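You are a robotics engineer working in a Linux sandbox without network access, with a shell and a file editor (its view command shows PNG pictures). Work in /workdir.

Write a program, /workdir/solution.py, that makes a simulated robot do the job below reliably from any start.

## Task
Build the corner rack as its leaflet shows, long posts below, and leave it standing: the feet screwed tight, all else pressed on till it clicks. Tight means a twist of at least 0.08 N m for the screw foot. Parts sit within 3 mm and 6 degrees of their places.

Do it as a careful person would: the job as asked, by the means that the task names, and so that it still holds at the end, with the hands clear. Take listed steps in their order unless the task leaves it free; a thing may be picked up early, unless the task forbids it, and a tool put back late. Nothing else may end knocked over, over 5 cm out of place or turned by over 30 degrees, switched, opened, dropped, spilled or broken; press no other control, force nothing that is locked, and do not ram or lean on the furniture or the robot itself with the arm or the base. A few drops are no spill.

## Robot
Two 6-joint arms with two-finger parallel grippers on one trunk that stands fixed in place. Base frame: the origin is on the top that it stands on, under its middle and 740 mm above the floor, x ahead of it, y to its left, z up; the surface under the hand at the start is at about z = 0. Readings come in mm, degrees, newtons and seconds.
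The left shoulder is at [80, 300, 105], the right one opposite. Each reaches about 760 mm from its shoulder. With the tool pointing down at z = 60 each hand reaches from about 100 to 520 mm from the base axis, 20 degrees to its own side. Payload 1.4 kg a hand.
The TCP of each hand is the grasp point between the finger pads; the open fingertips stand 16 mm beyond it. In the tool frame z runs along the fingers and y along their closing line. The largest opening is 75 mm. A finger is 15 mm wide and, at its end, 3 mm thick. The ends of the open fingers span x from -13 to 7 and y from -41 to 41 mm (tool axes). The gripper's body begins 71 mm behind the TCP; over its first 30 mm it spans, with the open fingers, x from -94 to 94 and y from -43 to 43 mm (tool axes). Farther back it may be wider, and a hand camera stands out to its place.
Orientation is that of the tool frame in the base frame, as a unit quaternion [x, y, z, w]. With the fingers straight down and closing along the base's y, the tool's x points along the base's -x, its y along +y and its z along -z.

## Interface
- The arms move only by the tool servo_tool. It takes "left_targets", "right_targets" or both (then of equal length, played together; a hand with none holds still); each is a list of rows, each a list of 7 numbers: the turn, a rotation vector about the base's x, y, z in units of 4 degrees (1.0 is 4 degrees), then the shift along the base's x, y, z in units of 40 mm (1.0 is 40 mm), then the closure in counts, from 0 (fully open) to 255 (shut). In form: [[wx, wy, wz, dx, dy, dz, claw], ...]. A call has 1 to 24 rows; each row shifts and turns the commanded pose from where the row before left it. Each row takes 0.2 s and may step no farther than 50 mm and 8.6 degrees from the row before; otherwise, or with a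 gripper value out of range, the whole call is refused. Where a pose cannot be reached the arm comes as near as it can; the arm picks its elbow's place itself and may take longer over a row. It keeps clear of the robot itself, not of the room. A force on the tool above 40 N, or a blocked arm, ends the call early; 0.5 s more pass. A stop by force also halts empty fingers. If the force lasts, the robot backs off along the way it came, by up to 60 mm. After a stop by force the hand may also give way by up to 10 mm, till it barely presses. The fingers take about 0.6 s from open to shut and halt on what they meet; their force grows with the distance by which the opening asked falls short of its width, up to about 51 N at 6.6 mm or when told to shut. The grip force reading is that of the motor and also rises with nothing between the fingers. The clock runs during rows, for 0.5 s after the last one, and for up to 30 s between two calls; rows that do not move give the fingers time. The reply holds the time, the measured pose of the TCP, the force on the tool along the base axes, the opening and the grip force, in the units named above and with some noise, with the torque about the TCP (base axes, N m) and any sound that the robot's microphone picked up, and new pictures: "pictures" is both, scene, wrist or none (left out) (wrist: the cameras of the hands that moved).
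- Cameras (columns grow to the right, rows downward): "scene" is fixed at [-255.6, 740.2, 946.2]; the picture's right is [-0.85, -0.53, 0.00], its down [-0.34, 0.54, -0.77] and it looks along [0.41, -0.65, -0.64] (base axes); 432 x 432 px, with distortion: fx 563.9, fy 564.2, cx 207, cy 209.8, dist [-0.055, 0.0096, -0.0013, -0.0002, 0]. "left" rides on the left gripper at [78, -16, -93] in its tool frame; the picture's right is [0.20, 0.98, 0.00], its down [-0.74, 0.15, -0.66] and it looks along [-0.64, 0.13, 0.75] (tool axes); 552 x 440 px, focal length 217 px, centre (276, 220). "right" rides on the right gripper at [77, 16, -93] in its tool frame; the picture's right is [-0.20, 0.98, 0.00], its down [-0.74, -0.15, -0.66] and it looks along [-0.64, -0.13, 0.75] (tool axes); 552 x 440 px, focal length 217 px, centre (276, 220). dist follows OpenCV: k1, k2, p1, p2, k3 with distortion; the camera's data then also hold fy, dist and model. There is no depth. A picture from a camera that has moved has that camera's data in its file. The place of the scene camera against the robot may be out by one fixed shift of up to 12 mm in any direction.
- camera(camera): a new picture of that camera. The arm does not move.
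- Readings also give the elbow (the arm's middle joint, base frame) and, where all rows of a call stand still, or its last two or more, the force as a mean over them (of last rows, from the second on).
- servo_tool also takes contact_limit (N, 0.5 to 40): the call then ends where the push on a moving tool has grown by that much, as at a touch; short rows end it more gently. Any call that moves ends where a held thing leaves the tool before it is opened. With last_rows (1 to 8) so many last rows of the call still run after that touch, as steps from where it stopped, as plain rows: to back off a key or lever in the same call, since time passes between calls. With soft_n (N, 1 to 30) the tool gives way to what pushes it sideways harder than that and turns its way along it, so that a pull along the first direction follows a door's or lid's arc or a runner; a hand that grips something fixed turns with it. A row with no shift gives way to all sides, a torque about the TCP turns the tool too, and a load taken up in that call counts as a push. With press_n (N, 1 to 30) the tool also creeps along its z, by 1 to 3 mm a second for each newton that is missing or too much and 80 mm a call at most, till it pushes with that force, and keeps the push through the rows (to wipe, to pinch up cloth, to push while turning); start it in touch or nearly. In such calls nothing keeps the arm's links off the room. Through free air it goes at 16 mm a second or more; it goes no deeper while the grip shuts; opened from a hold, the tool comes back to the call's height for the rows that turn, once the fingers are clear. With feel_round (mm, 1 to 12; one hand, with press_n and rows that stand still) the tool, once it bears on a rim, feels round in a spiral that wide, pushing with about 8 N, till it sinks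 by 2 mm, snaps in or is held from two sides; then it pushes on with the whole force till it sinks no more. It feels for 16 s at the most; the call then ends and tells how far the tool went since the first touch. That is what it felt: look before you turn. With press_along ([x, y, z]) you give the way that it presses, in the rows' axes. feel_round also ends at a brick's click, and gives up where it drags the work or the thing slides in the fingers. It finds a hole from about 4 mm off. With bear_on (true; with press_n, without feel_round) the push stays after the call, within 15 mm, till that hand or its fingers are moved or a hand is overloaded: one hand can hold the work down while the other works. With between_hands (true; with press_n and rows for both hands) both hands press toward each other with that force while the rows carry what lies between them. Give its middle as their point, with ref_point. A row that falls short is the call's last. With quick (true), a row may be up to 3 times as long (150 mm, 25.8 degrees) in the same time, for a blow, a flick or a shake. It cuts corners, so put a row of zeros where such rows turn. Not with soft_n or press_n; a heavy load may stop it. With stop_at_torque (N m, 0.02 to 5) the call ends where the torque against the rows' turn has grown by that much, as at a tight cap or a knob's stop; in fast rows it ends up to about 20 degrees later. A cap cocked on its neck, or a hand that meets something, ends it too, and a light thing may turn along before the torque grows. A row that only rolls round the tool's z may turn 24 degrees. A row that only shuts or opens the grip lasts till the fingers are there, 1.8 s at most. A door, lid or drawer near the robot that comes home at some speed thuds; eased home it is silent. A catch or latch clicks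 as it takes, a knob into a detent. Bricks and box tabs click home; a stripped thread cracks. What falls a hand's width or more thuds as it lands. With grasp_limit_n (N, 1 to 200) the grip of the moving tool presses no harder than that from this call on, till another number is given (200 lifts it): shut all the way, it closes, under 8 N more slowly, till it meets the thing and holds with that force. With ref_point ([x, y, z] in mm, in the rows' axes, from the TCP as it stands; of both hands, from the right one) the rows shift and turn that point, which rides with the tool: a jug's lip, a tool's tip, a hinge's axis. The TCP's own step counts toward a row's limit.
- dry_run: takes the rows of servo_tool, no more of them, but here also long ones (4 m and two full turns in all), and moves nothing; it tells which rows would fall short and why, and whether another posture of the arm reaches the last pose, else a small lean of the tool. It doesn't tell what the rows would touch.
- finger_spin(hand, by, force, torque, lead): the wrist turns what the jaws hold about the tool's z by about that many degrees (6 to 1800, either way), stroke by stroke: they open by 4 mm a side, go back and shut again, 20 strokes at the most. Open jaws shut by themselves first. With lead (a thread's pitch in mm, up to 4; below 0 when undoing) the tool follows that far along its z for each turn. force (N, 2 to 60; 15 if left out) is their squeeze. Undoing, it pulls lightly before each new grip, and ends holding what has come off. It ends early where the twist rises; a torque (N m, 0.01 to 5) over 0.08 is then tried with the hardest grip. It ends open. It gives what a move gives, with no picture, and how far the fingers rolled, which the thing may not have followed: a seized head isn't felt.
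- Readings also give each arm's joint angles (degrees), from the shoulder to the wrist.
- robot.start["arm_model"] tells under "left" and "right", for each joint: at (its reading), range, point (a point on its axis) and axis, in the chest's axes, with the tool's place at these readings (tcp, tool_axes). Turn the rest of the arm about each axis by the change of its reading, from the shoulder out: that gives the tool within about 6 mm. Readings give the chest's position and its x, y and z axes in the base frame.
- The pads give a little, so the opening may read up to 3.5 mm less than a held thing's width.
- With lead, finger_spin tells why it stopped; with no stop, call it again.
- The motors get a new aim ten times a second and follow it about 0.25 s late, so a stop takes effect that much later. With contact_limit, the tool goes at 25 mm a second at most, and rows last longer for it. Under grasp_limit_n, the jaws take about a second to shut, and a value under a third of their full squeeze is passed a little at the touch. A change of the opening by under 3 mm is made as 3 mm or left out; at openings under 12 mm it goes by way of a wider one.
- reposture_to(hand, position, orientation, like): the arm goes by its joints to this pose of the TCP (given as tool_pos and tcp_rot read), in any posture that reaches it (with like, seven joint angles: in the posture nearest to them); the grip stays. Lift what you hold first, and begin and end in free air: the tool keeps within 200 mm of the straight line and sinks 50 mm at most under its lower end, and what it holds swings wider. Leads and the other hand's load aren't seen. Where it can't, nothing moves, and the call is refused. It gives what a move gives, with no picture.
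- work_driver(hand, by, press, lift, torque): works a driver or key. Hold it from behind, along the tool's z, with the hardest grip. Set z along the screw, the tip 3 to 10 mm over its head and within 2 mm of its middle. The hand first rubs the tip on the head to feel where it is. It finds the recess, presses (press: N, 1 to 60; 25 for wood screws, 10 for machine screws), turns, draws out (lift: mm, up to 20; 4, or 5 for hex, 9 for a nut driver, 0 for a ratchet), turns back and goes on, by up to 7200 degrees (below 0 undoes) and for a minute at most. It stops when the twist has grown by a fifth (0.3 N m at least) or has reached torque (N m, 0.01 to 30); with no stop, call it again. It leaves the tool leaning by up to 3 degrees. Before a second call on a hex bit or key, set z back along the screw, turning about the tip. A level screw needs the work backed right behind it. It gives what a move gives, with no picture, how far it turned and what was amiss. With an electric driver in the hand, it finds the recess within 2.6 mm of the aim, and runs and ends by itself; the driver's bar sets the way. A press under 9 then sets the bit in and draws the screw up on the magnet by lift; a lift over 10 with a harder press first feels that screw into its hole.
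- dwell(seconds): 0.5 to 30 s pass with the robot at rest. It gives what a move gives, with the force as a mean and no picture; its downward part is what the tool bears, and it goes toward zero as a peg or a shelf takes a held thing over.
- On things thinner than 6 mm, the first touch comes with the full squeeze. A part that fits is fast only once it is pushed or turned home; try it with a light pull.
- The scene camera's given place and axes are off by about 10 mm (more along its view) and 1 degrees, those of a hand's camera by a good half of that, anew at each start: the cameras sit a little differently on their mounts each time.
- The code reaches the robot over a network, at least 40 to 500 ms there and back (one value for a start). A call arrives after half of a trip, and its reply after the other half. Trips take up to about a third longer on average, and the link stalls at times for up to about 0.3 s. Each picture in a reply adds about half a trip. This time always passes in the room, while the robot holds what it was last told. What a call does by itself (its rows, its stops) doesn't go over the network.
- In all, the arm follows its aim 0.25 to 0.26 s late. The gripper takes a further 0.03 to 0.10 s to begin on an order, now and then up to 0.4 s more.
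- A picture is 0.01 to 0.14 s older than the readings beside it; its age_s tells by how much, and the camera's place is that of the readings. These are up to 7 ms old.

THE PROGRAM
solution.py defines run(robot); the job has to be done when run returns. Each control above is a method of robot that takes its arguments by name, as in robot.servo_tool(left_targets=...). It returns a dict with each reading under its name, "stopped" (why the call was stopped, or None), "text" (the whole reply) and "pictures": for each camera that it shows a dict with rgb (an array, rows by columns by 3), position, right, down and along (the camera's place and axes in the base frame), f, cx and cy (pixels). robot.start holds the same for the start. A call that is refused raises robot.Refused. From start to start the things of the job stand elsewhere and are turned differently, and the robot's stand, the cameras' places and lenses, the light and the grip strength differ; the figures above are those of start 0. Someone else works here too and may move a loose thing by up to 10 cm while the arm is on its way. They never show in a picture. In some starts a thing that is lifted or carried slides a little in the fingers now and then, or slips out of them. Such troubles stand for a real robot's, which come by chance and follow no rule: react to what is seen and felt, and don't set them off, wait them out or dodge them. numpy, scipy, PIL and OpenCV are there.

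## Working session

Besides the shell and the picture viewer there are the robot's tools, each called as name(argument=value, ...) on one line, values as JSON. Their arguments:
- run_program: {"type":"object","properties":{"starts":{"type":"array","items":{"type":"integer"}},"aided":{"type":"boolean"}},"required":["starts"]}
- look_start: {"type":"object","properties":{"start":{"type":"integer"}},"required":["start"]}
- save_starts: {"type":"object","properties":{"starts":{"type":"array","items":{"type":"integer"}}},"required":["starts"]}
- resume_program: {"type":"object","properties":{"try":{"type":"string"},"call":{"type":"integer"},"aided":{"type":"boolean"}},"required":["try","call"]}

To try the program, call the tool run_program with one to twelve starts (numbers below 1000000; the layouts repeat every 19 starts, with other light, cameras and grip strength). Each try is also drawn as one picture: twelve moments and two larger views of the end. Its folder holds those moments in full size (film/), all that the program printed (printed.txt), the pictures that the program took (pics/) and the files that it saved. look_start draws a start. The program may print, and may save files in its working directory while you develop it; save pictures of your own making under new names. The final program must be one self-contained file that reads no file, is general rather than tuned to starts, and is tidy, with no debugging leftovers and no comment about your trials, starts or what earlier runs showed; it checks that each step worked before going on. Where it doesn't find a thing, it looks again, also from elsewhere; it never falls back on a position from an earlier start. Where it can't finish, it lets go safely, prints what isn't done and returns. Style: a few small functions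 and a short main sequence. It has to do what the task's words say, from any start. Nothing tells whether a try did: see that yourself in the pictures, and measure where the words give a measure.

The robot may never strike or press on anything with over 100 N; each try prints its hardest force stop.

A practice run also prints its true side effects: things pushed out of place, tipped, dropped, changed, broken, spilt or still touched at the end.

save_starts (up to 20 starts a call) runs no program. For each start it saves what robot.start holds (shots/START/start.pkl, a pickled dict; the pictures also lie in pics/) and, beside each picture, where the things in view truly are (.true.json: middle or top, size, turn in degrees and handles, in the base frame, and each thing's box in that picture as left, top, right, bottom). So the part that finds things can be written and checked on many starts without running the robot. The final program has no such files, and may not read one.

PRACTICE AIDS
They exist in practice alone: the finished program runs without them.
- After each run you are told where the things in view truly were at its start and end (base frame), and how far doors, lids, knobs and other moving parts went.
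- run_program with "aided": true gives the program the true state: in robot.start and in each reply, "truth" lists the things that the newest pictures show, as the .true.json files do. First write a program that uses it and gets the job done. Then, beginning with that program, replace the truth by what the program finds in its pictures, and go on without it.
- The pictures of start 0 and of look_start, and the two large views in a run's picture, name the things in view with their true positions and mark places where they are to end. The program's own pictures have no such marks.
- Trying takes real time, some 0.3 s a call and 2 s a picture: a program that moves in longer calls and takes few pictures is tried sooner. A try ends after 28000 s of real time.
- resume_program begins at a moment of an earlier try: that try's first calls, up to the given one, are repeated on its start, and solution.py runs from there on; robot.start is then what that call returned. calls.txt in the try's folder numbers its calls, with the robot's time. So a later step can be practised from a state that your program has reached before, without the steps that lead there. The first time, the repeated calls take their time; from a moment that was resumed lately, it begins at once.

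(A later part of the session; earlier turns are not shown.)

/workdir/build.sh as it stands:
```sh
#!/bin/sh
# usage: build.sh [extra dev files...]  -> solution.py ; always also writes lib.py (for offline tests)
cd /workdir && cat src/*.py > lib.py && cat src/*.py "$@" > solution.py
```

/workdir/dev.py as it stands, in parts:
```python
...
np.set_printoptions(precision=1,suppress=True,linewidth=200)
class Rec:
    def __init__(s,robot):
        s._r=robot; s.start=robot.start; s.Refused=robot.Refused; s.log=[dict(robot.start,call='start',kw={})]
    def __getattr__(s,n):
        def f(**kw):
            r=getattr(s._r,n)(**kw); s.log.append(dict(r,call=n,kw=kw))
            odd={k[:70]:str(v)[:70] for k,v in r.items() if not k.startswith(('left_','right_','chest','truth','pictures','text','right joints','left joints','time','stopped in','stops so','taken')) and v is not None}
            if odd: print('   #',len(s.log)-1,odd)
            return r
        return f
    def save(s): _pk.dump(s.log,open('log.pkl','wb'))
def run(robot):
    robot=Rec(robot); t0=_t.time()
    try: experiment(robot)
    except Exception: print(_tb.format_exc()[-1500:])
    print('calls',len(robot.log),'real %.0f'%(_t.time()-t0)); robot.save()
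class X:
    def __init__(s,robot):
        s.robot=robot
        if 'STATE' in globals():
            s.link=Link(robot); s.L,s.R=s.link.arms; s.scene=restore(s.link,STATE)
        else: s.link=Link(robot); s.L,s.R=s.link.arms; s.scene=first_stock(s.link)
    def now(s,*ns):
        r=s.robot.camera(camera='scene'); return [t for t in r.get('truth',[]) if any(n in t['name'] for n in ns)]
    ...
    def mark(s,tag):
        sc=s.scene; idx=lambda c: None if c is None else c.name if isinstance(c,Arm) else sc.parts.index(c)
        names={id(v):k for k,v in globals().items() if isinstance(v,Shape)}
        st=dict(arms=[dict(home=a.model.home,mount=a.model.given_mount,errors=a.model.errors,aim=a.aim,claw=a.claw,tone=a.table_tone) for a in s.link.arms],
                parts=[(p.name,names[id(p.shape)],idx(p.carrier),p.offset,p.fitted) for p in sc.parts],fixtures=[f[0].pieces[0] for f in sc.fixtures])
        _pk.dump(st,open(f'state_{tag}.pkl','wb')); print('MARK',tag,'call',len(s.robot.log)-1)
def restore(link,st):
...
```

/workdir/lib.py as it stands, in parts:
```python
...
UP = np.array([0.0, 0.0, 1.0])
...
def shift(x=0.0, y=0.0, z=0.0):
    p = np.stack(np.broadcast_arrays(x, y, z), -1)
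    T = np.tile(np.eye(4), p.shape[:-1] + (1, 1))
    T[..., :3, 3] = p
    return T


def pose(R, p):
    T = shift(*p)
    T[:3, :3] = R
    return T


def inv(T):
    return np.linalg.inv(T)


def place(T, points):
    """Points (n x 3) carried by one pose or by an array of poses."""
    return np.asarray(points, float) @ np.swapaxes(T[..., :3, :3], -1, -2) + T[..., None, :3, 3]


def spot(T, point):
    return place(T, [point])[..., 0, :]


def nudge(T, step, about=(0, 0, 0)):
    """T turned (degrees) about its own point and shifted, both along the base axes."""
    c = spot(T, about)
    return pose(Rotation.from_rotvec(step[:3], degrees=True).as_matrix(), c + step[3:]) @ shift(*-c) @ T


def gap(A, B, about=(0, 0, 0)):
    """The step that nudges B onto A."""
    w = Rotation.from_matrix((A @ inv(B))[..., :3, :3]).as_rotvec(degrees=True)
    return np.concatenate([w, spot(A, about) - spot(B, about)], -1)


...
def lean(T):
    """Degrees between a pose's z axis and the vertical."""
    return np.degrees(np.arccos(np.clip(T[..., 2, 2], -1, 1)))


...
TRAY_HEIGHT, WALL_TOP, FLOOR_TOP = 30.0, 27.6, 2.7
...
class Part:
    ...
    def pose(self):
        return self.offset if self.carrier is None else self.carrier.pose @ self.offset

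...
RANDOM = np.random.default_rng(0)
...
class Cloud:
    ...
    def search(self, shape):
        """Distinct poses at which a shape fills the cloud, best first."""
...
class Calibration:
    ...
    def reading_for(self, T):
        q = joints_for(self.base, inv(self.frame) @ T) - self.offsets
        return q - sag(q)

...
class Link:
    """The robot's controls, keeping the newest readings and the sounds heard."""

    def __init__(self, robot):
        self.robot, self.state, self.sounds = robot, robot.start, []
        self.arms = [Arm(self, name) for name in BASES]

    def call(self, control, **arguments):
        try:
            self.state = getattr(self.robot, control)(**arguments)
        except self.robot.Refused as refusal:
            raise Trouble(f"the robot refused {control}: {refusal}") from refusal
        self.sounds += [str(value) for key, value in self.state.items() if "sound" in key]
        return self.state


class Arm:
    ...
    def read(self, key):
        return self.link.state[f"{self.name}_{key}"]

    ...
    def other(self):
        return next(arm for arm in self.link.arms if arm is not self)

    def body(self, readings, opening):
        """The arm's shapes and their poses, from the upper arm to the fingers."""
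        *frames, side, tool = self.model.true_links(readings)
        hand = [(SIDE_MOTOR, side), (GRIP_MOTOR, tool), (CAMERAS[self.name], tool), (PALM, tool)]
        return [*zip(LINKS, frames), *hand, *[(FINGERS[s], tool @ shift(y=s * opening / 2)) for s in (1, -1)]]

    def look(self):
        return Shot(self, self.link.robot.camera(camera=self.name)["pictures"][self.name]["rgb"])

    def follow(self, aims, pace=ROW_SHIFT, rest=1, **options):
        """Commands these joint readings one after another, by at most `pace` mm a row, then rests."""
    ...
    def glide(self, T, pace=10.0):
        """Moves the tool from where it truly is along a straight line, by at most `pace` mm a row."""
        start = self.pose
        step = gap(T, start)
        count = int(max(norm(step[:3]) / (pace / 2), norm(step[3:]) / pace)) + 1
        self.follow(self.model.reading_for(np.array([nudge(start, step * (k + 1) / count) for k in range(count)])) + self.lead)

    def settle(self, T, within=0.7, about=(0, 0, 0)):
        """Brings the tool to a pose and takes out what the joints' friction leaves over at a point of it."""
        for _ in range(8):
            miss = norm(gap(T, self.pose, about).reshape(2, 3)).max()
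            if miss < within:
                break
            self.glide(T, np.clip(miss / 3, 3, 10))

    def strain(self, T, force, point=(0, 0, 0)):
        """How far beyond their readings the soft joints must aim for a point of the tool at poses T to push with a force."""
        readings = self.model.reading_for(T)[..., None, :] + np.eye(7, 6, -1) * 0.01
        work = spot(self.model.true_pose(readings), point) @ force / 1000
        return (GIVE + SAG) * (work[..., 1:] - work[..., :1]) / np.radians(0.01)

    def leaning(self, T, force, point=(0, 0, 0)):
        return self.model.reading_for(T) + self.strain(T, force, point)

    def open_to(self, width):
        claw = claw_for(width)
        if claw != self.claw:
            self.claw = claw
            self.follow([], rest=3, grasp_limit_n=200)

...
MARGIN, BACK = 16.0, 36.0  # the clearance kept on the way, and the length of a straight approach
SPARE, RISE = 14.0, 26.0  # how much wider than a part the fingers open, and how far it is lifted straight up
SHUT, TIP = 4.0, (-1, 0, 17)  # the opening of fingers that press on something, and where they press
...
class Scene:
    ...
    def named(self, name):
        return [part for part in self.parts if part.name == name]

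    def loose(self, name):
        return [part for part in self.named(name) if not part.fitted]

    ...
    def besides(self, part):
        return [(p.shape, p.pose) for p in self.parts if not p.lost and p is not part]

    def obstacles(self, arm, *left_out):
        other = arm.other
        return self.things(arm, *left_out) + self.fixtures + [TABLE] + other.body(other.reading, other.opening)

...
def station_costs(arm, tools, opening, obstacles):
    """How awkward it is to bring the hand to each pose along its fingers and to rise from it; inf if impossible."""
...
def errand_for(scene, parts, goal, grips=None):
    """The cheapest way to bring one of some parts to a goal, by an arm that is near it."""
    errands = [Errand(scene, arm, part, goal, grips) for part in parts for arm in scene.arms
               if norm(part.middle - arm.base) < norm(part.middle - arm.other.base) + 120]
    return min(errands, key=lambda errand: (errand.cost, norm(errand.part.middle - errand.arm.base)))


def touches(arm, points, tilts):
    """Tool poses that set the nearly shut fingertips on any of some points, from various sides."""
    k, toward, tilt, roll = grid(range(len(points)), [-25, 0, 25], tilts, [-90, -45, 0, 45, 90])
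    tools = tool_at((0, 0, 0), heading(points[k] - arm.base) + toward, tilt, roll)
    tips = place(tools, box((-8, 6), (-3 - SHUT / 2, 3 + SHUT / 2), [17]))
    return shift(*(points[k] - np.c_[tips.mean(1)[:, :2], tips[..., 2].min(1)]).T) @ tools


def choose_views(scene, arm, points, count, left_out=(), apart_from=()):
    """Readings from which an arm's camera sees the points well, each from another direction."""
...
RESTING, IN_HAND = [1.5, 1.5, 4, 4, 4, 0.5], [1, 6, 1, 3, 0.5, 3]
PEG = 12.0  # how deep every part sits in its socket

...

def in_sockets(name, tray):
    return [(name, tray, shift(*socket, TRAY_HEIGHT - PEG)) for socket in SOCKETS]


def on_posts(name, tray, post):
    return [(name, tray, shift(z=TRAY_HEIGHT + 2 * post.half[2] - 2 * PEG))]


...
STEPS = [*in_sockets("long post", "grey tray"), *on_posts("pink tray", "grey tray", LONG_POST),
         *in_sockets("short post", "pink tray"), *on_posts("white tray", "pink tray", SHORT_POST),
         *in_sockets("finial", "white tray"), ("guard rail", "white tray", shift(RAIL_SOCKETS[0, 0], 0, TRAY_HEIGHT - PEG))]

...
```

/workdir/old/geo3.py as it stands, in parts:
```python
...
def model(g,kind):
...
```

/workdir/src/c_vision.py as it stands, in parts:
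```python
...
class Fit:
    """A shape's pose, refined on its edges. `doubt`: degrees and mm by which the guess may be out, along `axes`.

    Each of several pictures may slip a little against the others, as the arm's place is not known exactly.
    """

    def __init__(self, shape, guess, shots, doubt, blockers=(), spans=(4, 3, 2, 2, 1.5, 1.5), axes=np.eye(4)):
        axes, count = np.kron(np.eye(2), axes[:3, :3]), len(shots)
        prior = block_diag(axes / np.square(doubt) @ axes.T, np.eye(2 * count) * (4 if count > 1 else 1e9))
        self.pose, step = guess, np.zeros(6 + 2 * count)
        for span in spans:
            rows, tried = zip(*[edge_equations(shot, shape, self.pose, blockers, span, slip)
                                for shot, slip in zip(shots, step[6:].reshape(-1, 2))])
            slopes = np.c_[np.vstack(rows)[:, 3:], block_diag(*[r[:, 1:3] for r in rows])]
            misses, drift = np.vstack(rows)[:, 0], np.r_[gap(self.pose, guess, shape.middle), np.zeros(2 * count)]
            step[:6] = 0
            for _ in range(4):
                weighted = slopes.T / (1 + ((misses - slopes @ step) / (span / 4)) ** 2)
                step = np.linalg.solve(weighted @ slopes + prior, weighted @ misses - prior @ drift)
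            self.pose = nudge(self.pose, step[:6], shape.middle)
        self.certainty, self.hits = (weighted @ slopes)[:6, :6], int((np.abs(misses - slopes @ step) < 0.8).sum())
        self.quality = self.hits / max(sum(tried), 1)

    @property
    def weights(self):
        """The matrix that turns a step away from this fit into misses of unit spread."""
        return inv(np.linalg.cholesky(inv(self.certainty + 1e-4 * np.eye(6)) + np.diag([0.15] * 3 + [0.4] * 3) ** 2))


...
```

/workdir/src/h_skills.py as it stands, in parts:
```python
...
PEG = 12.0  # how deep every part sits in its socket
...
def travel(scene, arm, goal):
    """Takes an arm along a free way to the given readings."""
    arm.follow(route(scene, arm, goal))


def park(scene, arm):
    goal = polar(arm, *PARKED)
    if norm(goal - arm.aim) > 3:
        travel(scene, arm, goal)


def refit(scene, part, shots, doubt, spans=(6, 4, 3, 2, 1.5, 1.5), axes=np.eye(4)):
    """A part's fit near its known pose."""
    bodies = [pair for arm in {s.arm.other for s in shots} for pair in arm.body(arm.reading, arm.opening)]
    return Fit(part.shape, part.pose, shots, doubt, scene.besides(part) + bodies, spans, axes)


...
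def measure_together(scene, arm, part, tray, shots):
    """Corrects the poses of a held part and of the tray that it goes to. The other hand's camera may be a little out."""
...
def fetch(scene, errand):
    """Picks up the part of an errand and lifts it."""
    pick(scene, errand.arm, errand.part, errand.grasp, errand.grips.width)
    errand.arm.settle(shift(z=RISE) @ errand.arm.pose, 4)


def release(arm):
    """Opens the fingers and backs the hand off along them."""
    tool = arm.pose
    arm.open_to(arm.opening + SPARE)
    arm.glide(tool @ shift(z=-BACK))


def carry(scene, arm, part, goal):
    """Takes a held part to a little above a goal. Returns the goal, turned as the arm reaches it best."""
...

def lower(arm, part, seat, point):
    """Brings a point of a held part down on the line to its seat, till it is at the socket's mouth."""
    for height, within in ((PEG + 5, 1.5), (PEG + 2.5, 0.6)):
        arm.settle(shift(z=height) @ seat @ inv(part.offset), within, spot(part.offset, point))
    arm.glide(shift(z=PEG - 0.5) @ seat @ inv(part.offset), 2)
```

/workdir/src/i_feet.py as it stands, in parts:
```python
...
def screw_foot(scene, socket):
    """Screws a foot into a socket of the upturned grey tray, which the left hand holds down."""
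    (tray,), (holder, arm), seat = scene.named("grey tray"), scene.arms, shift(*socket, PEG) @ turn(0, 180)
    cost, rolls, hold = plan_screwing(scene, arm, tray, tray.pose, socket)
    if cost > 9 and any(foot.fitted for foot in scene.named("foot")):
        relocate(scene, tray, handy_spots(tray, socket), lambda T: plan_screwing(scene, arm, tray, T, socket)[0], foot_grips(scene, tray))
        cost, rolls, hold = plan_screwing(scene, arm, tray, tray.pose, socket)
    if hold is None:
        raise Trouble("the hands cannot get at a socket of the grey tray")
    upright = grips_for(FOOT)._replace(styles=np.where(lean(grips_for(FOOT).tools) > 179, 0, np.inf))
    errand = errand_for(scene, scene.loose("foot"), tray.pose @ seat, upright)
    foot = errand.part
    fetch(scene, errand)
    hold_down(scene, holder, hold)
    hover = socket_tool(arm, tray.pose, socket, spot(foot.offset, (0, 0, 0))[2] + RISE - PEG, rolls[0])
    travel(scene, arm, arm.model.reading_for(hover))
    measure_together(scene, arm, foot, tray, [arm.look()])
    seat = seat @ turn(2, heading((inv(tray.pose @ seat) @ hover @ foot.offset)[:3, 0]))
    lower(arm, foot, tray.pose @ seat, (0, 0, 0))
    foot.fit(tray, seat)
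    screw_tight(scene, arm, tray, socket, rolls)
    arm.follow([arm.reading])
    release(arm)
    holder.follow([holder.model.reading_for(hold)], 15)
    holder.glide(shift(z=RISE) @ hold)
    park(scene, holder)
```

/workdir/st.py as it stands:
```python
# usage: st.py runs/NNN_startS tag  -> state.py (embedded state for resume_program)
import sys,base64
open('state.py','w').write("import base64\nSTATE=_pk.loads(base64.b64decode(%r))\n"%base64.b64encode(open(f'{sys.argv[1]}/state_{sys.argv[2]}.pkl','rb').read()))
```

View /workdir/runs/023_start4/film.png

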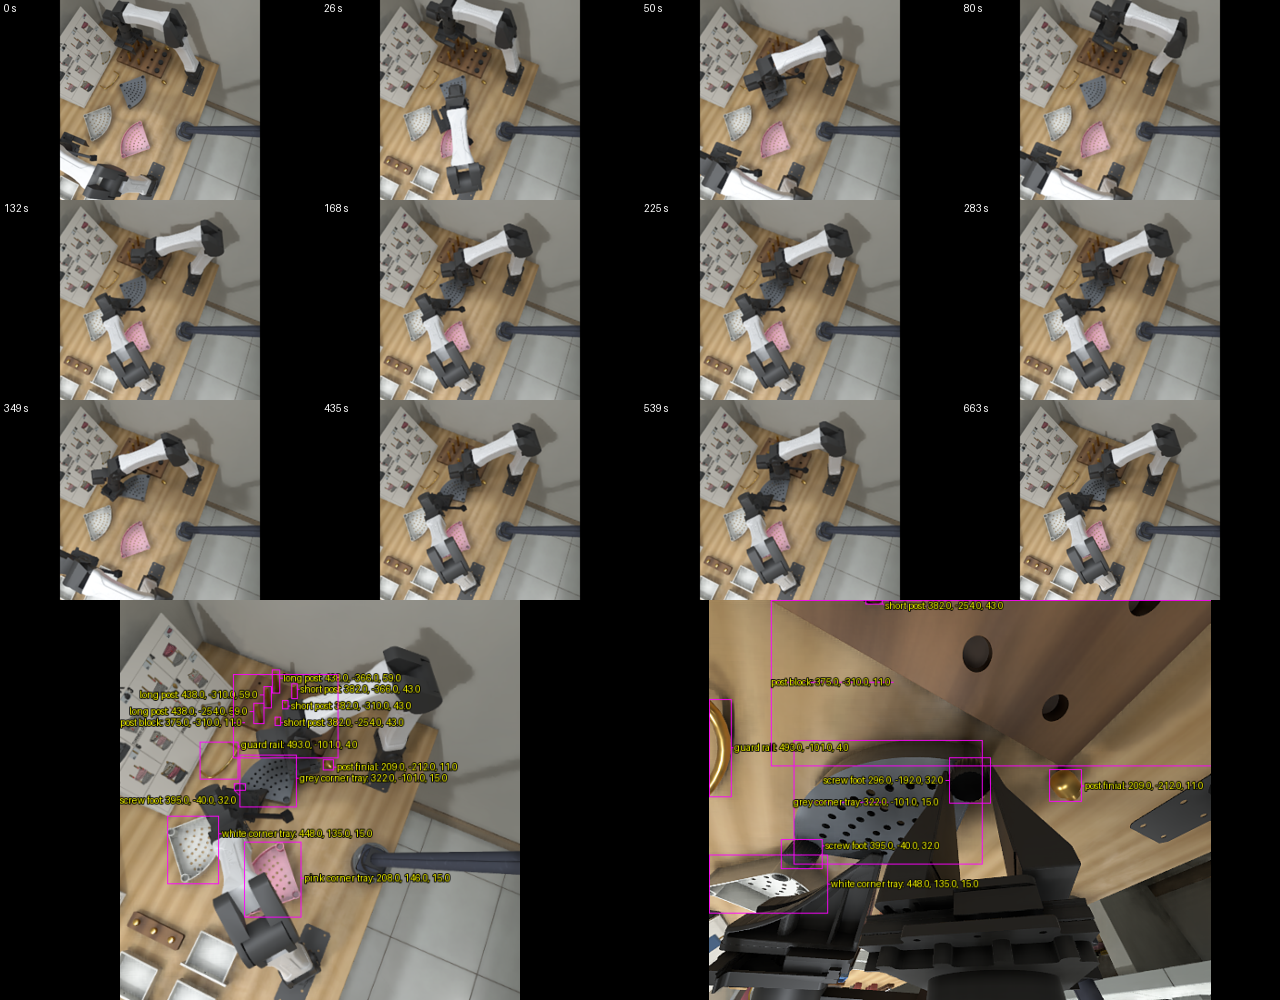

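```bash
cd /workdir
python3 - <<'E'
import re
def sub(f,a,b,n=1):
    s=open(f).read(); assert a in s,(f,a); open(f,'w').write(s.replace(a,b,n))
sub('dev.py',"class Rec:","say=print; _lf=[]\ndef print(*a,**k):\n    if not _lf: _lf.append(open('log.txt','w'))\n    say(*a,file=_lf[0],flush=True)\nclass Rec:")
sub('dev.py',"except Exception: print(_tb.format_exc()[-1500:])","except Exception as e: print(_tb.format_exc()); say('EXC',repr(e),[f.name for f in _tb.extract_tb(e.__traceback__)][2:])")
sub('dev.py',"    print('calls',","    say('calls',")
sub('dev.py',"print('MARK',tag,'call',len(s.robot.log)-1)","print('MARK',tag,'call',len(s.robot.log)-1); say(tag,len(s.robot.log)-1,end='; ')")
# outline bias in Fit
sub('src/c_vision.py','''    Each of several pictures may slip a little against the others, as the arm's place is not known exactly.
''','''    Each of several pictures may slip a little against the others, as the arm's place is not known exactly,
    and an outline may look a little too wide or too narrow.
''')
sub('src/c_vision.py','''np.eye(2 * count) * (4 if count > 1 else 1e9))
        self.pose, step = guess, np.zeros(6 + 2 * count)''','''8 if shape.tint is not None else 1e9,
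                           np.eye(2 * count) * (4 if count > 1 else 1e9))
        self.pose, step = guess, np.zeros(7 + 2 * count)''')
sub('src/c_vision.py','step[6:].reshape(-1, 2))])','step[7:].reshape(-1, 2))])')
sub('src/c_vision.py','slopes = np.c_[np.vstack(rows)[:, 3:], block_diag(','slopes = np.c_[np.vstack(rows)[:, 3:], np.ones(sum(map(len, rows))), block_diag(')
sub('src/c_vision.py','np.zeros(2 * count)]\n','np.zeros(1 + 2 * count)]\n')
sub('src/c_vision.py','''        self.certainty, self.hits = (weighted @ slopes)[:6, :6], int((np.abs(misses - slopes @ step) < 0.8).sum())''','''        known = (weighted @ slopes)[:7, :7]
        self.certainty = known[:6, :6] - np.outer(known[6, :6], known[6, :6]) / (known[6, 6] + prior[6, 6])
        self.hits = int((np.abs(misses - slopes @ step) < 0.8).sum())''')
sub('src/h_skills.py','''def refit(scene, part, shots, doubt, spans=(6, 4, 3, 2, 1.5, 1.5), axes=np.eye(4)):
    """A part's fit near its known pose."""
    bodies = [pair for arm in {s.arm.other for s in shots} for pair in arm.body(arm.reading, arm.opening)]
    return Fit(part.shape, part.pose, shots, doubt, scene.besides(part) + bodies, spans, axes)
''','''def refit(scene, part, shots, doubt, axes=np.eye(4)):
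    """A part's fit near its known pose; while that is poor, it is tried again from poses round about."""
    blockers = scene.besides(part) + [pair for arm in {s.arm.other for s in shots} for pair in arm.body(arm.reading, arm.opening)]
    best = Fit(part.shape, part.pose, shots, doubt, blockers, (6, 4, 3, 2, 1.5, 1.5), axes)
    for step in RANDOM.normal(size=(12, 6)) * doubt @ np.kron(np.eye(2), axes[:3, :3]).T * np.linspace(0, 1.2, 12)[:, None]:
        if best.quality > 0.6:
            break
        fit = Fit(part.shape, nudge(part.pose, step, part.shape.middle), shots, doubt, blockers, (10, 7, 4, 3, 2, 1.5), axes)
        if fit.hits > 1.15 * best.hits:
            best = fit
    return best
''')
s=open('src/h_skills.py').read(); s=s[:s.index('def lower(')]+'''def touch_down(arm, tool, point):
    """Lowers a point of the tool on the line to a pose till it meets something. Returns how far above that it is."""
    for height, within in ((PEG + 8, 1.5), (PEG + 4, 0.6)):
        arm.settle(shift(z=height) @ tool, within, point)
    lead = arm.lead
    for height in np.arange(PEG + 2, -7, -2):
        arm.follow([arm.model.reading_for(shift(z=height) @ tool) + lead], 2)
        above = gap(arm.pose, tool, point)[5]
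        print("      down", height, gap(arm.pose, tool, point), arm.read("ft_force"))  # DEV
        if above > height + 3:
            break
    return above
'''
open('src/h_skills.py','w').write(s)
sub('src/i_feet.py','lower(arm, foot, tray.pose @ seat, (0, 0, 0))','touch_down(arm, tray.pose @ seat @ inv(foot.offset), foot.offset[:3, 3])')
sub('src/i_feet.py','[arm.look()])\n    seat','[arm.look(), holder.look()])\n    seat')
E
cat > x5.py <<'E'
def tr(x,*ns):
    return ' '.join('%s%d,%d,%d/%d/%d'%(t['name'][0],*t['centre'],t['yaw'],t['tilt']) for t in x.now(*ns) if abs(t['centre'][1]+50)<160 and t['centre'][2]>25)
def ramp(x,arm,tool,point,names,most=28):
    for force in range(4,most+1,4):
        above=gap(arm.pose,tool,point)[5]; n=len(x.link.sounds)
        arm.follow([arm.leaning(shift(z=above)@tool,-force*UP,point)],4,2)
        print('   push',force,gap(arm.pose,tool,point),arm.read('ft_force'),'lag',np.abs(arm.aim-arm.reading).max().round(1),tr(x,*names))
        if len(x.link.sounds)>n: print(x.link.state['text'][-300:]); break
def experiment(robot):
    x=X(robot); sc,L,R=x.scene,x.L,x.R
    for k,(name,tn,seat) in enumerate(STEPS[:4]):
        tray,=sc.named(tn); e=errand_for(sc,sc.loose(name),tray.pose@seat); arm,part=e.arm,e.part
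        print('==',name,arm.name,e.cost,'tilt',180-lean(e.grasp))
        if k==3: x.mark('posts'); park(sc,arm.other)
        fetch(sc,e); print('lead',arm.lead); goal=carry(sc,arm,part,tray.pose@seat); seat=inv(tray.pose)@goal; print('lead',arm.lead)
        arm.settle(shift(z=RISE)@goal@inv(part.offset),3)
        shots=[arm.look()]
        pts=place(goal,part.shape.skin[::len(part.shape.skin)//30])
        for q in choose_views(sc,arm.other,pts,1,[part],[shots[0].camera[:3,3]]):
            travel(sc,arm.other,q); shots.append(arm.other.look())
        measure_together(sc,arm,part,tray,shots); print('mine',part.middle,lean(part.pose),tray.middle,tr(x,name.split()[0],'grey'))
        tool=tray.pose@seat@inv(part.offset); point=spot(part.offset,(0,0,0) if k<3 else (60,0,0))
        touch_down(arm,tool,point); print(tr(x,name.split()[0],'grey'))
        ramp(x,arm,tool,point,[name.split()[0],'grey'],28 if k<3 else 8)
        arm.follow([arm.reading],6); part.fit(tray,seat); release(arm); print('after',tr(x,name.split()[0],'grey'))
    x.mark('pink')
E
python3 st.py runs/023_start6 flip; ./build.sh dev.py state.py x5.py; python3 -c "import solution"
```

```text
(no output)
```

resume_program(try="runs/023_start6", call=417, aided=true)

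```text
start 6: the program ran to its end; ended at 881 s after 0 calls; force stops 0; side effects: none; picture: runs/024_start6/film.png
truly, at the start (base frame, mm): grey corner tray middle [326.0, -82.0, 15.0], turned 94.0 degrees; screw foot middle [270.0, -254.0, 23.0], turned -90.0 degrees; screw foot middle [270.0, -310.0, 23.0], turned -90.0 degrees; screw foot middle [270.0, -366.0, 23.0], turned -90.0 degrees; long post middle [438.0, -254.0, 59.0], turned -90.0 degrees; long post middle [438.0, -310.0, 59.0], turned -90.0 degrees; long post middle [438.0, -366.0, 59.0], turned -90.0 degrees; pink corner tray middle [240.0, 169.0, 15.0], turned 28.0 degrees; short post middle [382.0, -254.0, 43.0], turned -90.0 degrees; short post middle [382.0, -310.0, 43.0], turned -90.0 degrees; short post middle [382.0, -366.0, 43.0], turned -90.0 degrees; white corner tray middle [469.0, 160.0, 15.0], turned -90.0 degrees; post finial middle [512.0, -94.0, 11.0], turned -174.0 degrees; post finial middle [173.0, -232.0, 11.0], turned -23.0 degrees; post finial middle [387.0, -420.0, 11.0], turned 179.0 degrees; guard rail middle [511.0, -377.0, 4.0], turned 41.0 degrees
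truly, at the end (base frame, mm): grey corner tray middle [264.0, -58.0, 31.0], turned 136.0 degrees; screw foot middle [348.0, -101.0, 14.0], turned 46.0 degrees; screw foot middle [220.0, -103.0, 14.0], turned -61.0 degrees; long post middle [438.0, -254.0, 59.0], turned -90.0 degrees; long post middle [438.0, -310.0, 59.0], turned -90.0 degrees; long post middle [438.0, -366.0, 59.0], turned -90.0 degrees; pink corner tray middle [240.0, 169.0, 15.0], turned 28.0 degrees; short post middle [382.0, -254.0, 43.0], turned -90.0 degrees; short post middle [382.0, -310.0, 43.0], turned -90.0 degrees; short post middle [382.0, -366.0, 43.0], turned -90.0 degrees; white corner tray middle [469.0, 160.0, 15.0], turned -90.0 degrees; post finial middle [512.0, -94.0, 11.0], turned -174.0 degrees; post finial middle [173.0, -232.0, 11.0], turned -23.0 degrees; post finial middle [387.0, -420.0, 11.0], turned 179.0 degrees; guard rail middle [511.0, -377.0, 4.0], turned 41.0 degrees; drawer knob middle [380.0, 370.0, 20.0], turned -90.0 degrees
EXC KeyError('left') ['__init__', '__init__', '__init__']
calls 1 real 0
```

```bash
cd /workdir; python3 - <<'E'
s=open('dev.py').read()
s=s.replace("            s.link=Link(robot); s.L,s.R=s.link.arms; s.scene=restore","            st=dict(robot.start) if 'left_tool_pos' in robot.start else robot.dwell(seconds=0.5); p=dict(right=[1,0,0],down=[0,1,0],along=[0,0,1],position=[0,0,0]); robot.start=dict(st,pictures=dict(left=p,right=p))\n            s.link=Link(robot); s.L,s.R=s.link.arms; s.scene=restore")
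open('dev.py','w').write(s)
E
./build.sh dev.py state.py x5.py
```

```text
(no output)
```

resume_program(try="runs/023_start6", call=417, aided=true)

```text
start 6: the program ran to its end; ended at 944 s after 53 calls; force stops 0; side effects: none; picture: runs/025_start6/film.png
truly, at the start (base frame, mm): grey corner tray middle [326.0, -82.0, 15.0], turned 94.0 degrees; screw foot middle [270.0, -254.0, 23.0], turned -90.0 degrees; screw foot middle [270.0, -310.0, 23.0], turned -90.0 degrees; screw foot middle [270.0, -366.0, 23.0], turned -90.0 degrees; long post middle [438.0, -254.0, 59.0], turned -90.0 degrees; long post middle [438.0, -310.0, 59.0], turned -90.0 degrees; long post middle [438.0, -366.0, 59.0], turned -90.0 degrees; pink corner tray middle [240.0, 169.0, 15.0], turned 28.0 degrees; short post middle [382.0, -254.0, 43.0], turned -90.0 degrees; short post middle [382.0, -310.0, 43.0], turned -90.0 degrees; short post middle [382.0, -366.0, 43.0], turned -90.0 degrees; white corner tray middle [469.0, 160.0, 15.0], turned -90.0 degrees; post finial middle [512.0, -94.0, 11.0], turned -174.0 degrees; post finial middle [173.0, -232.0, 11.0], turned -23.0 degrees; post finial middle [387.0, -420.0, 11.0], turned 179.0 degrees; guard rail middle [511.0, -377.0, 4.0], turned 41.0 degrees
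truly, at the end (base frame, mm): grey corner tray middle [264.0, -58.0, 31.0], turned 137.0 degrees; screw foot middle [349.0, -100.0, 14.0], turned 47.0 degrees; screw foot middle [217.0, 24.0, 14.0], turned -88.0 degrees; screw foot middle [221.0, -104.0, 14.0], turned -61.0 degrees; long post middle [221.0, -104.0, 86.0], turned -43.0 degrees; long post middle [438.0, -310.0, 59.0], turned -90.0 degrees; long post middle [438.0, -366.0, 59.0], turned -90.0 degrees; pink corner tray middle [240.0, 169.0, 15.0], turned 28.0 degrees; short post middle [382.0, -254.0, 43.0], turned -90.0 degrees; short post middle [382.0, -310.0, 43.0], turned -90.0 degrees; white corner tray middle [469.0, 160.0, 15.0], turned -90.0 degrees; post finial middle [512.0, -94.0, 11.0], turned -174.0 degrees; post finial middle [173.0, -232.0, 11.0], turned -23.0 degrees; guard rail middle [511.0, -377.0, 4.0], turned 41.0 degrees; post block middle [375.0, -310.0, 11.0], turned -90.0 degrees; little drawer middle [270.0, 364.0, 19.0], turned -180.0 degrees
EXC Trouble('a goal lies out of reach') ['fetch', 'pick', 'travel', 'route', 'passable', 'joint_line']
calls 54 real 32
```

```bash
cd /workdir; cut -c1-210 runs/025_start6/log.txt | head -70
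```

```text
== long post right 0.7239422893698996 tilt 20.0
   measure long post q0.70 h62 [ 0.1 -0.4  0.   0.4  1.4 -0.1]
   gripped long post at 12.5 [ 0.   0.1  0.2 -0.6 -0.2 -0.6]
lead [ 0.2 -0.5  0.6 -0.6 -0.4  0.7]
lead [ 0.5  0.4  0.4 -0.3 -0.1  0.6]
   together long post [(0, 'r', 0.69, 77), (0, 'l', 0.91, 74), (1, 'r', 0.71, 325), (1, 'l', 0.83, 423)]
       [-0.2  1.1  0.2  0.4 -0.1 -0.5 -0.5  0.5  1.   0.9  0.7  0.6  0.3 -0.3 -0.3 -0.3 -2.2 -0.6] 4.2
mine [ 215.7 -105.6  114.4] 1.4610549689092363 [263.2 -57.   31.6] g264,-58,31/136/0 l217,-106,114/-44/1
      down 14.0 [-0.3 -0.  -0.  -0.1 -1.  13.5] [-0.2, 0.3, 0.6]
      down 12.0 [-0.2 -0.1 -0.1  0.6  0.2 12.6] [-0.6, 1.2, 1.7]
      down 10.0 [-0.2 -0.1  0.1  1.1  0.  10.5] [0.0, -0.2, 1.4]
      down 8.0 [-0.2  0.   0.1  0.5 -0.8  7.8] [-0.4, 0.9, 0.6]
      down 6.0 [-0.3 -0.1  0.1  0.3 -0.7  5.3] [0.0, 1.6, 1.1]
      down 4.0 [-0.3 -0.1  0.1  0.5 -0.7  3.2] [1.2, 0.0, 0.2]
      down 2.0 [-0.5  0.  -0.   0.6 -1.3  0.3] [0.8, 2.1, 0.9]
      down 0.0 [-0.4  0.1  0.2  0.3 -0.9 -0.9] [1.3, 0.9, 1.1]
      down -2.0 [-0.3 -0.  -0.   1.  -0.8 -1.5] [1.9, 1.9, 2.7]
      down -4.0 [-0.2 -0.1  0.1  0.9 -0.7 -1.7] [0.9, 2.2, 4.2]
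      down -6.0 [ 0.2 -0.3  0.2  0.8 -0.4 -1.9] [-0.1, 0.9, 5.6]
g265,-58,31/136/0 l220,-103,87/-43/1
   push 4 [-0.1 -0.2  0.4  1.6 -1.3 -1.7] [-0.8, -1.3, 2.3] lag 1.0 g265,-58,31/136/0 l221,-103,87/-43/0
   push 8 [-0.3 -0.   0.4  1.5 -1.8 -2.2] [-2.0, -0.9, 4.7] lag 2.0 g265,-58,31/136/0 l221,-103,87/-43/0
   push 12 [-0.4 -0.1  0.4  1.4 -2.9 -2.6] [1.8, 1.5, 10.8] lag 2.8 g264,-58,31/136/0 l221,-103,87/-43/0
   push 16 [-0.5  0.1  0.4  0.4 -3.7 -3.2] [0.8, -0.1, 14.3] lag 3.6 g264,-58,31/136/0 l221,-103,87/-43/0
   # 43 {'heard': 'snap'}
   push 20 [-1.   0.3  0.5 -0.4 -5.1 -4.9] [-1.2, 0.4, 16.4] lag 4.4 g264,-58,31/136/0 l221,-103,86/-43/0
   push 24 [-1.3  0.6  0.4 -1.4 -6.3 -7.2] [-0.9, -0.8, 19.7] lag 5.2 g264,-58,31/136/0 l221,-104,86/-43/0
   push 28 [-1.5  0.7  0.5 -2.7 -7.9 -9.3] [0.4, -1.2, 25.5] lag 5.9 g264,-58,31/136/0 l220,-104,86/-43/0
after g264,-58,31/137/0 l221,-104,86/-43/0
== long post right inf tilt 99.99999999999997
Traceback (most recent call last):
  File "solution.py", line 1722, in run
    try: experiment(robot)
         ~~~~~~~~~~^^^^^^^
  File "solution.py", line 1765, in experiment
    fetch(sc,e); print('lead',arm.lead); goal=carry(sc,arm,part,tray.pose@seat); seat=inv(tray.pose)@goal; print('lead',arm.lead)
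    ~~~~~^^^^^^
  File "solution.py", line 1307, in fetch
    pick(scene, errand.arm, errand.part, errand.grasp, errand.grips.width)
    ~~~~^^^^^^^^^^^^^^^^^^^^^^^^^^^^^^^^^^^^^^^^^^^^^^^^^^^^^^^^^^^^^^^^^^
  File "solution.py", line 1292, in pick
    travel(scene, arm, arm.model.reading_for(part.pose @ grasp @ shift(z=-BACK)))
    ~~~~~~^^^^^^^^^^^^^^^^^^^^^^^^^^^^^^^^^^^^^^^^^^^^^^^^^^^^^^^^^^^^^^^^^^^^^^^
  File "solution.py", line 1230, in travel
    arm.follow(route(scene, arm, goal))
               ~~~~~^^^^^^^^^^^^^^^^^^
  File "solution.py", line 1087, in route
    if passable(*ends):
       ~~~~~~~~^^^^^^^
  File "solution.py", line 1079, in passable
    line = joint_line(a, b, 10)
  File "solution.py", line 960, in joint_line
    raise Trouble("a goal lies out of reach")
<run_path>.Trouble: a goal lies out of reach
```

```bash
cd /workdir
cat > ed.py <<'E'
def sub(f,a,b,n=1):
    f=f if '.' in f else [__import__('glob').glob('src/%s*.py'%f)][0][0]
    s=open(f).read(); assert a in s,(f,a); open(f,'w').write(s.replace(a,b,n))
def redef(f,name,text):
    """replace top-level def/class name by text"""
    import re,glob
    f=glob.glob('src/%s*.py'%f)[0]; s=open(f).read()
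    m=re.search(r'^(@.*\n)*(def|class) %s\b'%name,s,re.M); assert m,name
    e=re.search(r'\n\n\n(?=\S)',s[m.end():]); end=m.end()+e.start()+1 if e else len(s)
    new=s[:m.start()]+text.strip('\n')+'\n'+s[end:] if text.strip() else s[:m.start()].rstrip('\n')+'\n'+s[end:]
    open(f,'w').write(new)
E
python3 - <<'E'
from ed import *
sub('f_arm','self.sounds += [str(value) for key, value in self.state.items() if "sound" in key]','self.snaps += str(self.state.get("heard")).count("snap")')
sub('f_arm','self.robot, self.state, self.sounds = robot, robot.start, []','self.robot, self.state, self.snaps = robot, robot.start, 0')
sub('f_arm','keeping the newest readings and the sounds heard','keeping the newest readings and counting the clicks heard')
sub('h_skills','PEG = 12.0  # how deep every part sits in its socket','SOCKET, PEG = 14.0, 12.0  # the depth of a socket, and the length of the peg of a foot or a finial')
sub('h_skills','((PEG + 8, 1.5), (PEG + 4, 0.6))','((SOCKET + 7, 1.5), (SOCKET + 3, 0.6))')
sub('h_skills','np.arange(PEG + 2, -7, -2)','np.arange(SOCKET, -7, -2)')
sub('h_skills','        print("      down", height, gap(arm.pose, tool, point), arm.read("ft_force"))  # DEV\n','')
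sub('h_skills','            break\n    return above','            break\n    print("      down", height, gap(arm.pose, tool, point), arm.read("ft_force"))  # DEV\n    return above')
sub('k_rack','''def in_sockets(name, tray):
    return [(name, tray, shift(*socket, TRAY_HEIGHT - PEG))''','''def in_sockets(name, tray, depth=SOCKET):
    return [(name, tray, shift(*socket, TRAY_HEIGHT - depth))''')
sub('k_rack','2 * post.half[2] - 2 * PEG','2 * post.half[2] - 2 * SOCKET')
sub('k_rack','in_sockets("finial", "white tray")','in_sockets("finial", "white tray", PEG)')
sub('g_plan','SPARE, RISE = 14.0, 26.0','SPARE, RISE = 14.0, 28.0')
sub('x5.py','n=len(x.link.sounds)','n=x.link.snaps')
sub('x5.py',"if len(x.link.sounds)>n: print(x.link.state['text'][-300:]); break","if x.link.snaps>n: break")
sub('x5.py',"release(arm); print('after'","release(arm); park(sc,arm.other); print('after'")
sub('x5.py',"for force in range(4,most+1,4)","for force in range(8,most+1,4)")
sub('x5.py',"28 if k<3 else 8)","28 if k<3 else 16)")
E
./build.sh dev.py state.py x5.py
```

```text
(no output)
```

resume_program(try="runs/023_start6", call=417, aided=true)

```text
start 6: the program ran to its end; ended at 1164 s after 202 calls; force stops 0; side effects: none; picture: runs/026_start6/film.png
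truly, at the start (base frame, mm): grey corner tray middle [326.0, -82.0, 15.0], turned 94.0 degrees; screw foot middle [270.0, -254.0, 23.0], turned -90.0 degrees; screw foot middle [270.0, -310.0, 23.0], turned -90.0 degrees; screw foot middle [270.0, -366.0, 23.0], turned -90.0 degrees; long post middle [438.0, -254.0, 59.0], turned -90.0 degrees; long post middle [438.0, -310.0, 59.0], turned -90.0 degrees; long post middle [438.0, -366.0, 59.0], turned -90.0 degrees; pink corner tray middle [240.0, 169.0, 15.0], turned 28.0 degrees; short post middle [382.0, -254.0, 43.0], turned -90.0 degrees; short post middle [382.0, -310.0, 43.0], turned -90.0 degrees; short post middle [382.0, -366.0, 43.0], turned -90.0 degrees; white corner tray middle [469.0, 160.0, 15.0], turned -90.0 degrees; post finial middle [512.0, -94.0, 11.0], turned -174.0 degrees; post finial middle [173.0, -232.0, 11.0], turned -23.0 degrees; post finial middle [387.0, -420.0, 11.0], turned 179.0 degrees; guard rail middle [511.0, -377.0, 4.0], turned 41.0 degrees
truly, at the end (base frame, mm): grey corner tray middle [264.0, -59.0, 31.0], turned 136.0 degrees; screw foot middle [348.0, -102.0, 14.0], turned 46.0 degrees; screw foot middle [218.0, 23.0, 14.0], turned -88.0 degrees; screw foot middle [220.0, -105.0, 14.0], turned -61.0 degrees; long post middle [220.0, -105.0, 86.0], turned -44.0 degrees; long post middle [218.0, 23.0, 86.0], turned -28.0 degrees; long post middle [348.0, -102.0, 86.0], turned -43.0 degrees; pink corner tray middle [264.0, -59.0, 143.0], turned 136.0 degrees; short post middle [382.0, -254.0, 43.0], turned -90.0 degrees; short post middle [382.0, -310.0, 43.0], turned -90.0 degrees; short post middle [382.0, -366.0, 43.0], turned -90.0 degrees; white corner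 tray middle [469.0, 160.0, 15.0], turned -90.0 degrees; post finial middle [512.0, -94.0, 11.0], turned -174.0 degrees; post finial middle [173.0, -232.0, 11.0], turned -23.0 degrees; post finial middle [387.0, -420.0, 11.0], turned 179.0 degrees; guard rail middle [511.0, -377.0, 4.0], turned 41.0 degrees
posts 155; pink 202; calls 203 real 152
```

```bash
cd /workdir; cut -c1-250 runs/026_start6/log.txt | grep -v 'push [18][2 ]' | tail -n +12 | head -70
```

```text
   # 43 {'heard': 'snap'}
   push 20 [-0.8  0.5  0.3 -1.3 -4.3 -3.9] [0.6, 0.7, 18.0] lag 4.5 g264,-58,31/136/0 l220,-103,86/-44/0
after g264,-58,31/136/0 l221,-103,86/-44/0
== long post right 0.7215635668653501 tilt 20.0
   measure long post q0.87 h80 [ 0.3 -0.2  0.2  0.7 -0.1 -0. ]
   gripped long post at 12.5 [ 0.2  0.1 -0.   0.5 -0.4 -0.5]
lead [ 0.2  0.   0.2 -0.1 -0.3  0.6]
lead [ 0.4  0.5  0.2 -0.8 -0.   0.6]
   together long post [(0, 'r', 0.78, 86), (0, 'l', 0.73, 72), (1, 'r', 0.77, 319), (1, 'l', 0.89, 273)]
       [ 0.2  1.6 -0.  -1.  -0.1  1.3  0.3 -0.1  0.3  0.9  0.1 -0.4  0.9 -0.2 -0.3  1.1 -1.6 -2.7] 3.5
mine [216.7  25.5 115.1] 2.453551588883764 [264.2 -56.7  31.5] g264,-58,31/136/0 l221,-103,86/-44/0 l217,25,115/-29/1
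      down -4.0 [ 0.2 -0.4 -0.   0.6 -0.8  0.8] [0.9, 2.9, 4.5]
g264,-57,31/136/0 l221,-103,86/-44/0 l217,24,87/-29/1
   # 97 {'heard': 'snap'}
   push 16 [-0.8 -0.2  0.3  0.1 -4.4 -2.8] [-0.8, -0.7, 14.7] lag 4.2 g264,-58,31/136/0 l220,-103,86/-44/0 l217,24,86/-28/1
after g264,-59,31/136/0 l220,-105,86/-43/0 l217,23,86/-28/0
== long post right 0.6558078274952199 tilt 20.0
   measure long post q0.76 h70 [ 0.1 -0.5 -0.   1.4 -0.1 -0. ]
   gripped long post at 12.5 [ 0.1  0.1  0.2 -1.1  0.7 -1.5]
lead [ 0.2 -0.5  1.  -0.8 -0.3  0.7]
lead [ 0.1 -0.1  0.7 -0.4 -0.8  0.6]
   together long post [(0, 'r', 0.83, 96), (0, 'l', 0.83, 65), (1, 'r', 0.61, 155), (1, 'l', 0.77, 395)]
       [-0.4  1.4  0.1  0.9 -0.2  0.3 -0.2  0.1 -0.  -1.  -1.8  0.3  0.4 -0.3 -0.2 -0.1 -2.5  0. ] 2.2
mine [ 345.7 -102.5  112.6] 2.2423461611269038 [263.2 -58.5  31.9] g264,-59,31/136/0 l220,-105,86/-43/0 l217,23,86/-28/0 l346,-103,113/-43/1
      down -4.0 [-0.   0.2  0.   0.   0.7  0.3] [3.1, 1.7, 5.0]
g264,-59,31/136/0 l221,-105,86/-43/0 l218,23,86/-28/0 l348,-102,87/-44/1
   # 148 {'heard': 'snap'}
   push 16 [-0.3  0.4  0.5 -1.  -1.9 -2.7] [1.5, 1.2, 15.9] lag 4.0 g264,-60,31/136/0 l221,-105,86/-43/0 l218,23,86/-28/0 l348,-102,86/-43/1
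after g264,-60,31/137/0 l221,-106,86/-43/0 l217,22,86/-28/0 l349,-102,86/-43/0
== pink tray left 2.3197621405503495 tilt 24.0
MARK posts call 155
   measure pink tray q0.84 h400 [-0.1 -0.1 -0.1 -0.4 -1.2 -0.3]
   gripped pink tray at 1.9 [ 0.1  0.1  0.4  0.5  0.7 -0.5]
lead [-0.1 -0.4 -0.5  0.6  0.1 -0.1]
lead [-0.4 -0.2 -0.2 -0.5 -0.3 -0.5]
   together pink tray [(0, 'l', 0.84, 345), (0, 'r', 0.66, 334), (1, 'l', 0.76, 244), (1, 'r', 0.65, 113)]
       [-1.1 -0.  -2.6  1.1  0.6  0.4  0.4 -0.4  0.2  1.1 -1.3 -0.6 -0.3  0.1  0.2  0.3  0.7 -1. ] 8.2
mine [267.1 -57.9 167.7] 0.5366574217447082 [264.3 -59.8  31.3] g264,-60,31/137/0 p267,-58,168/139/1
      down -2.0 [-0.2 -0.2 -0.   0.9 -1.6  1.4] [-0.3, -2.1, 2.6]
g264,-61,31/136/0 p265,-61,143/136/0
   push 16 [ 1.8  0.1 -0.5 -2.5  6.  -8.6] [0.7, -2.0, 17.5] lag 10.0 g264,-60,31/136/0 p264,-59,142/136/1
after g264,-59,31/136/0 p264,-59,143/136/0
MARK pink call 202
```

```bash
cd /workdir
head -3 runs/026_start6/calls.txt | cut -c1-150; tail -2 runs/026_start6/calls.txt | cut -c1-150
cat > x6.py <<'E'
def tr(x,*ns):
    return ' '.join('%s%d,%d,%d/%d/%d'%(t['name'][0],*t['centre'],t['yaw'],t['tilt']) for t in x.now(*ns) if abs(t['centre'][1]+50)<160 and t['centre'][2]>25)
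def ramp(x,arm,tool,point,names,most=28):
    for force in range(8,most+1,4):
        above=gap(arm.pose,tool,point)[5]; n=x.link.snaps
        arm.follow([arm.leaning(shift(z=above)@tool,-force*UP,point)],4,2)
        print('   push',force,gap(arm.pose,tool,point),arm.read('ft_force'),'lag',np.abs(arm.aim-arm.reading).max().round(1),tr(x,*names))
        if x.link.snaps>n: return True
def experiment(robot):
    x=X(robot); sc,L,R=x.scene,x.L,x.R; tray,=sc.named('pink tray'); park(sc,L); park(sc,R)
    for pt in [(60.6,0,FLOOR_TOP),(25,0,FLOOR_TOP),(86,68,FLOOR_TOP),(86,-68,FLOOR_TOP)]:
        best=[]
        for arm in sc.arms:
            T=touches(arm,place(tray.pose,[pt]),[0,8,16,24,32,40])
            c=station_costs(arm,shift(z=6)@T,SHUT,sc.obstacles(arm))+np.nan_to_num(np.abs(arm.strain(T,25*UP,TIP)).max(-1)/5,nan=99)
            best.append((c.min(),arm.name,arm,T[c.argmin()]))
        c,_,arm,tool=min(best); print('==',pt,arm.name,c,180-lean(tool))
        arm.open_to(SHUT); travel(sc,arm,arm.model.reading_for(shift(z=RISE)@tool))
        touch_down(arm,tool,TIP); ramp(x,arm,tool,TIP,['pink','grey'],32)
        arm.follow([arm.model.reading_for(tool)],8); arm.glide(shift(z=RISE)@tool); print(tr(x,'pink','grey')); park(sc,arm)
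    x.mark('pink2')
E
python3 st.py runs/026_start6 pink; ./build.sh dev.py state.py x6.py
```

```text
1 1.2 s servo_tool
2 2.4 s servo_tool
3 4.7 s servo_tool
618 1164.3 s servo_tool
619 1164.3 s camera
```

resume_program(try="runs/026_start6", call=619, aided=true)

```text
start 6: the program ran to its end; ended at 1351 s after 147 calls; force stops 0; side effects: none; picture: runs/027_start6/film.png
truly, at the start (base frame, mm): grey corner tray middle [326.0, -82.0, 15.0], turned 94.0 degrees; screw foot middle [270.0, -254.0, 23.0], turned -90.0 degrees; screw foot middle [270.0, -310.0, 23.0], turned -90.0 degrees; screw foot middle [270.0, -366.0, 23.0], turned -90.0 degrees; long post middle [438.0, -254.0, 59.0], turned -90.0 degrees; long post middle [438.0, -310.0, 59.0], turned -90.0 degrees; long post middle [438.0, -366.0, 59.0], turned -90.0 degrees; pink corner tray middle [240.0, 169.0, 15.0], turned 28.0 degrees; short post middle [382.0, -254.0, 43.0], turned -90.0 degrees; short post middle [382.0, -310.0, 43.0], turned -90.0 degrees; short post middle [382.0, -366.0, 43.0], turned -90.0 degrees; white corner tray middle [469.0, 160.0, 15.0], turned -90.0 degrees; post finial middle [512.0, -94.0, 11.0], turned -174.0 degrees; post finial middle [173.0, -232.0, 11.0], turned -23.0 degrees; post finial middle [387.0, -420.0, 11.0], turned 179.0 degrees; guard rail middle [511.0, -377.0, 4.0], turned 41.0 degrees
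truly, at the end (base frame, mm): grey corner tray middle [264.0, -61.0, 31.0], turned 136.0 degrees; screw foot middle [348.0, -104.0, 14.0], turned 46.0 degrees; screw foot middle [218.0, 22.0, 14.0], turned -88.0 degrees; screw foot middle [220.0, -106.0, 14.0], turned -61.0 degrees; long post middle [220.0, -106.0, 86.0], turned -44.0 degrees; long post middle [218.0, 22.0, 86.0], turned -29.0 degrees; long post middle [348.0, -104.0, 86.0], turned -44.0 degrees; pink corner tray middle [264.0, -61.0, 141.0], turned 136.0 degrees; short post middle [382.0, -254.0, 43.0], turned -90.0 degrees; short post middle [382.0, -310.0, 43.0], turned -90.0 degrees; short post middle [382.0, -366.0, 43.0], turned -90.0 degrees; white corner tray middle [469.0, 160.0, 15.0], turned -90.0 degrees; post finial middle [512.0, -94.0, 11.0], turned -174.0 degrees; post finial middle [173.0, -232.0, 11.0], turned -23.0 degrees; post finial middle [387.0, -420.0, 11.0], turned 179.0 degrees; guard rail middle [511.0, -377.0, 4.0], turned 41.0 degrees
pink2 147; calls 148 real 81
```

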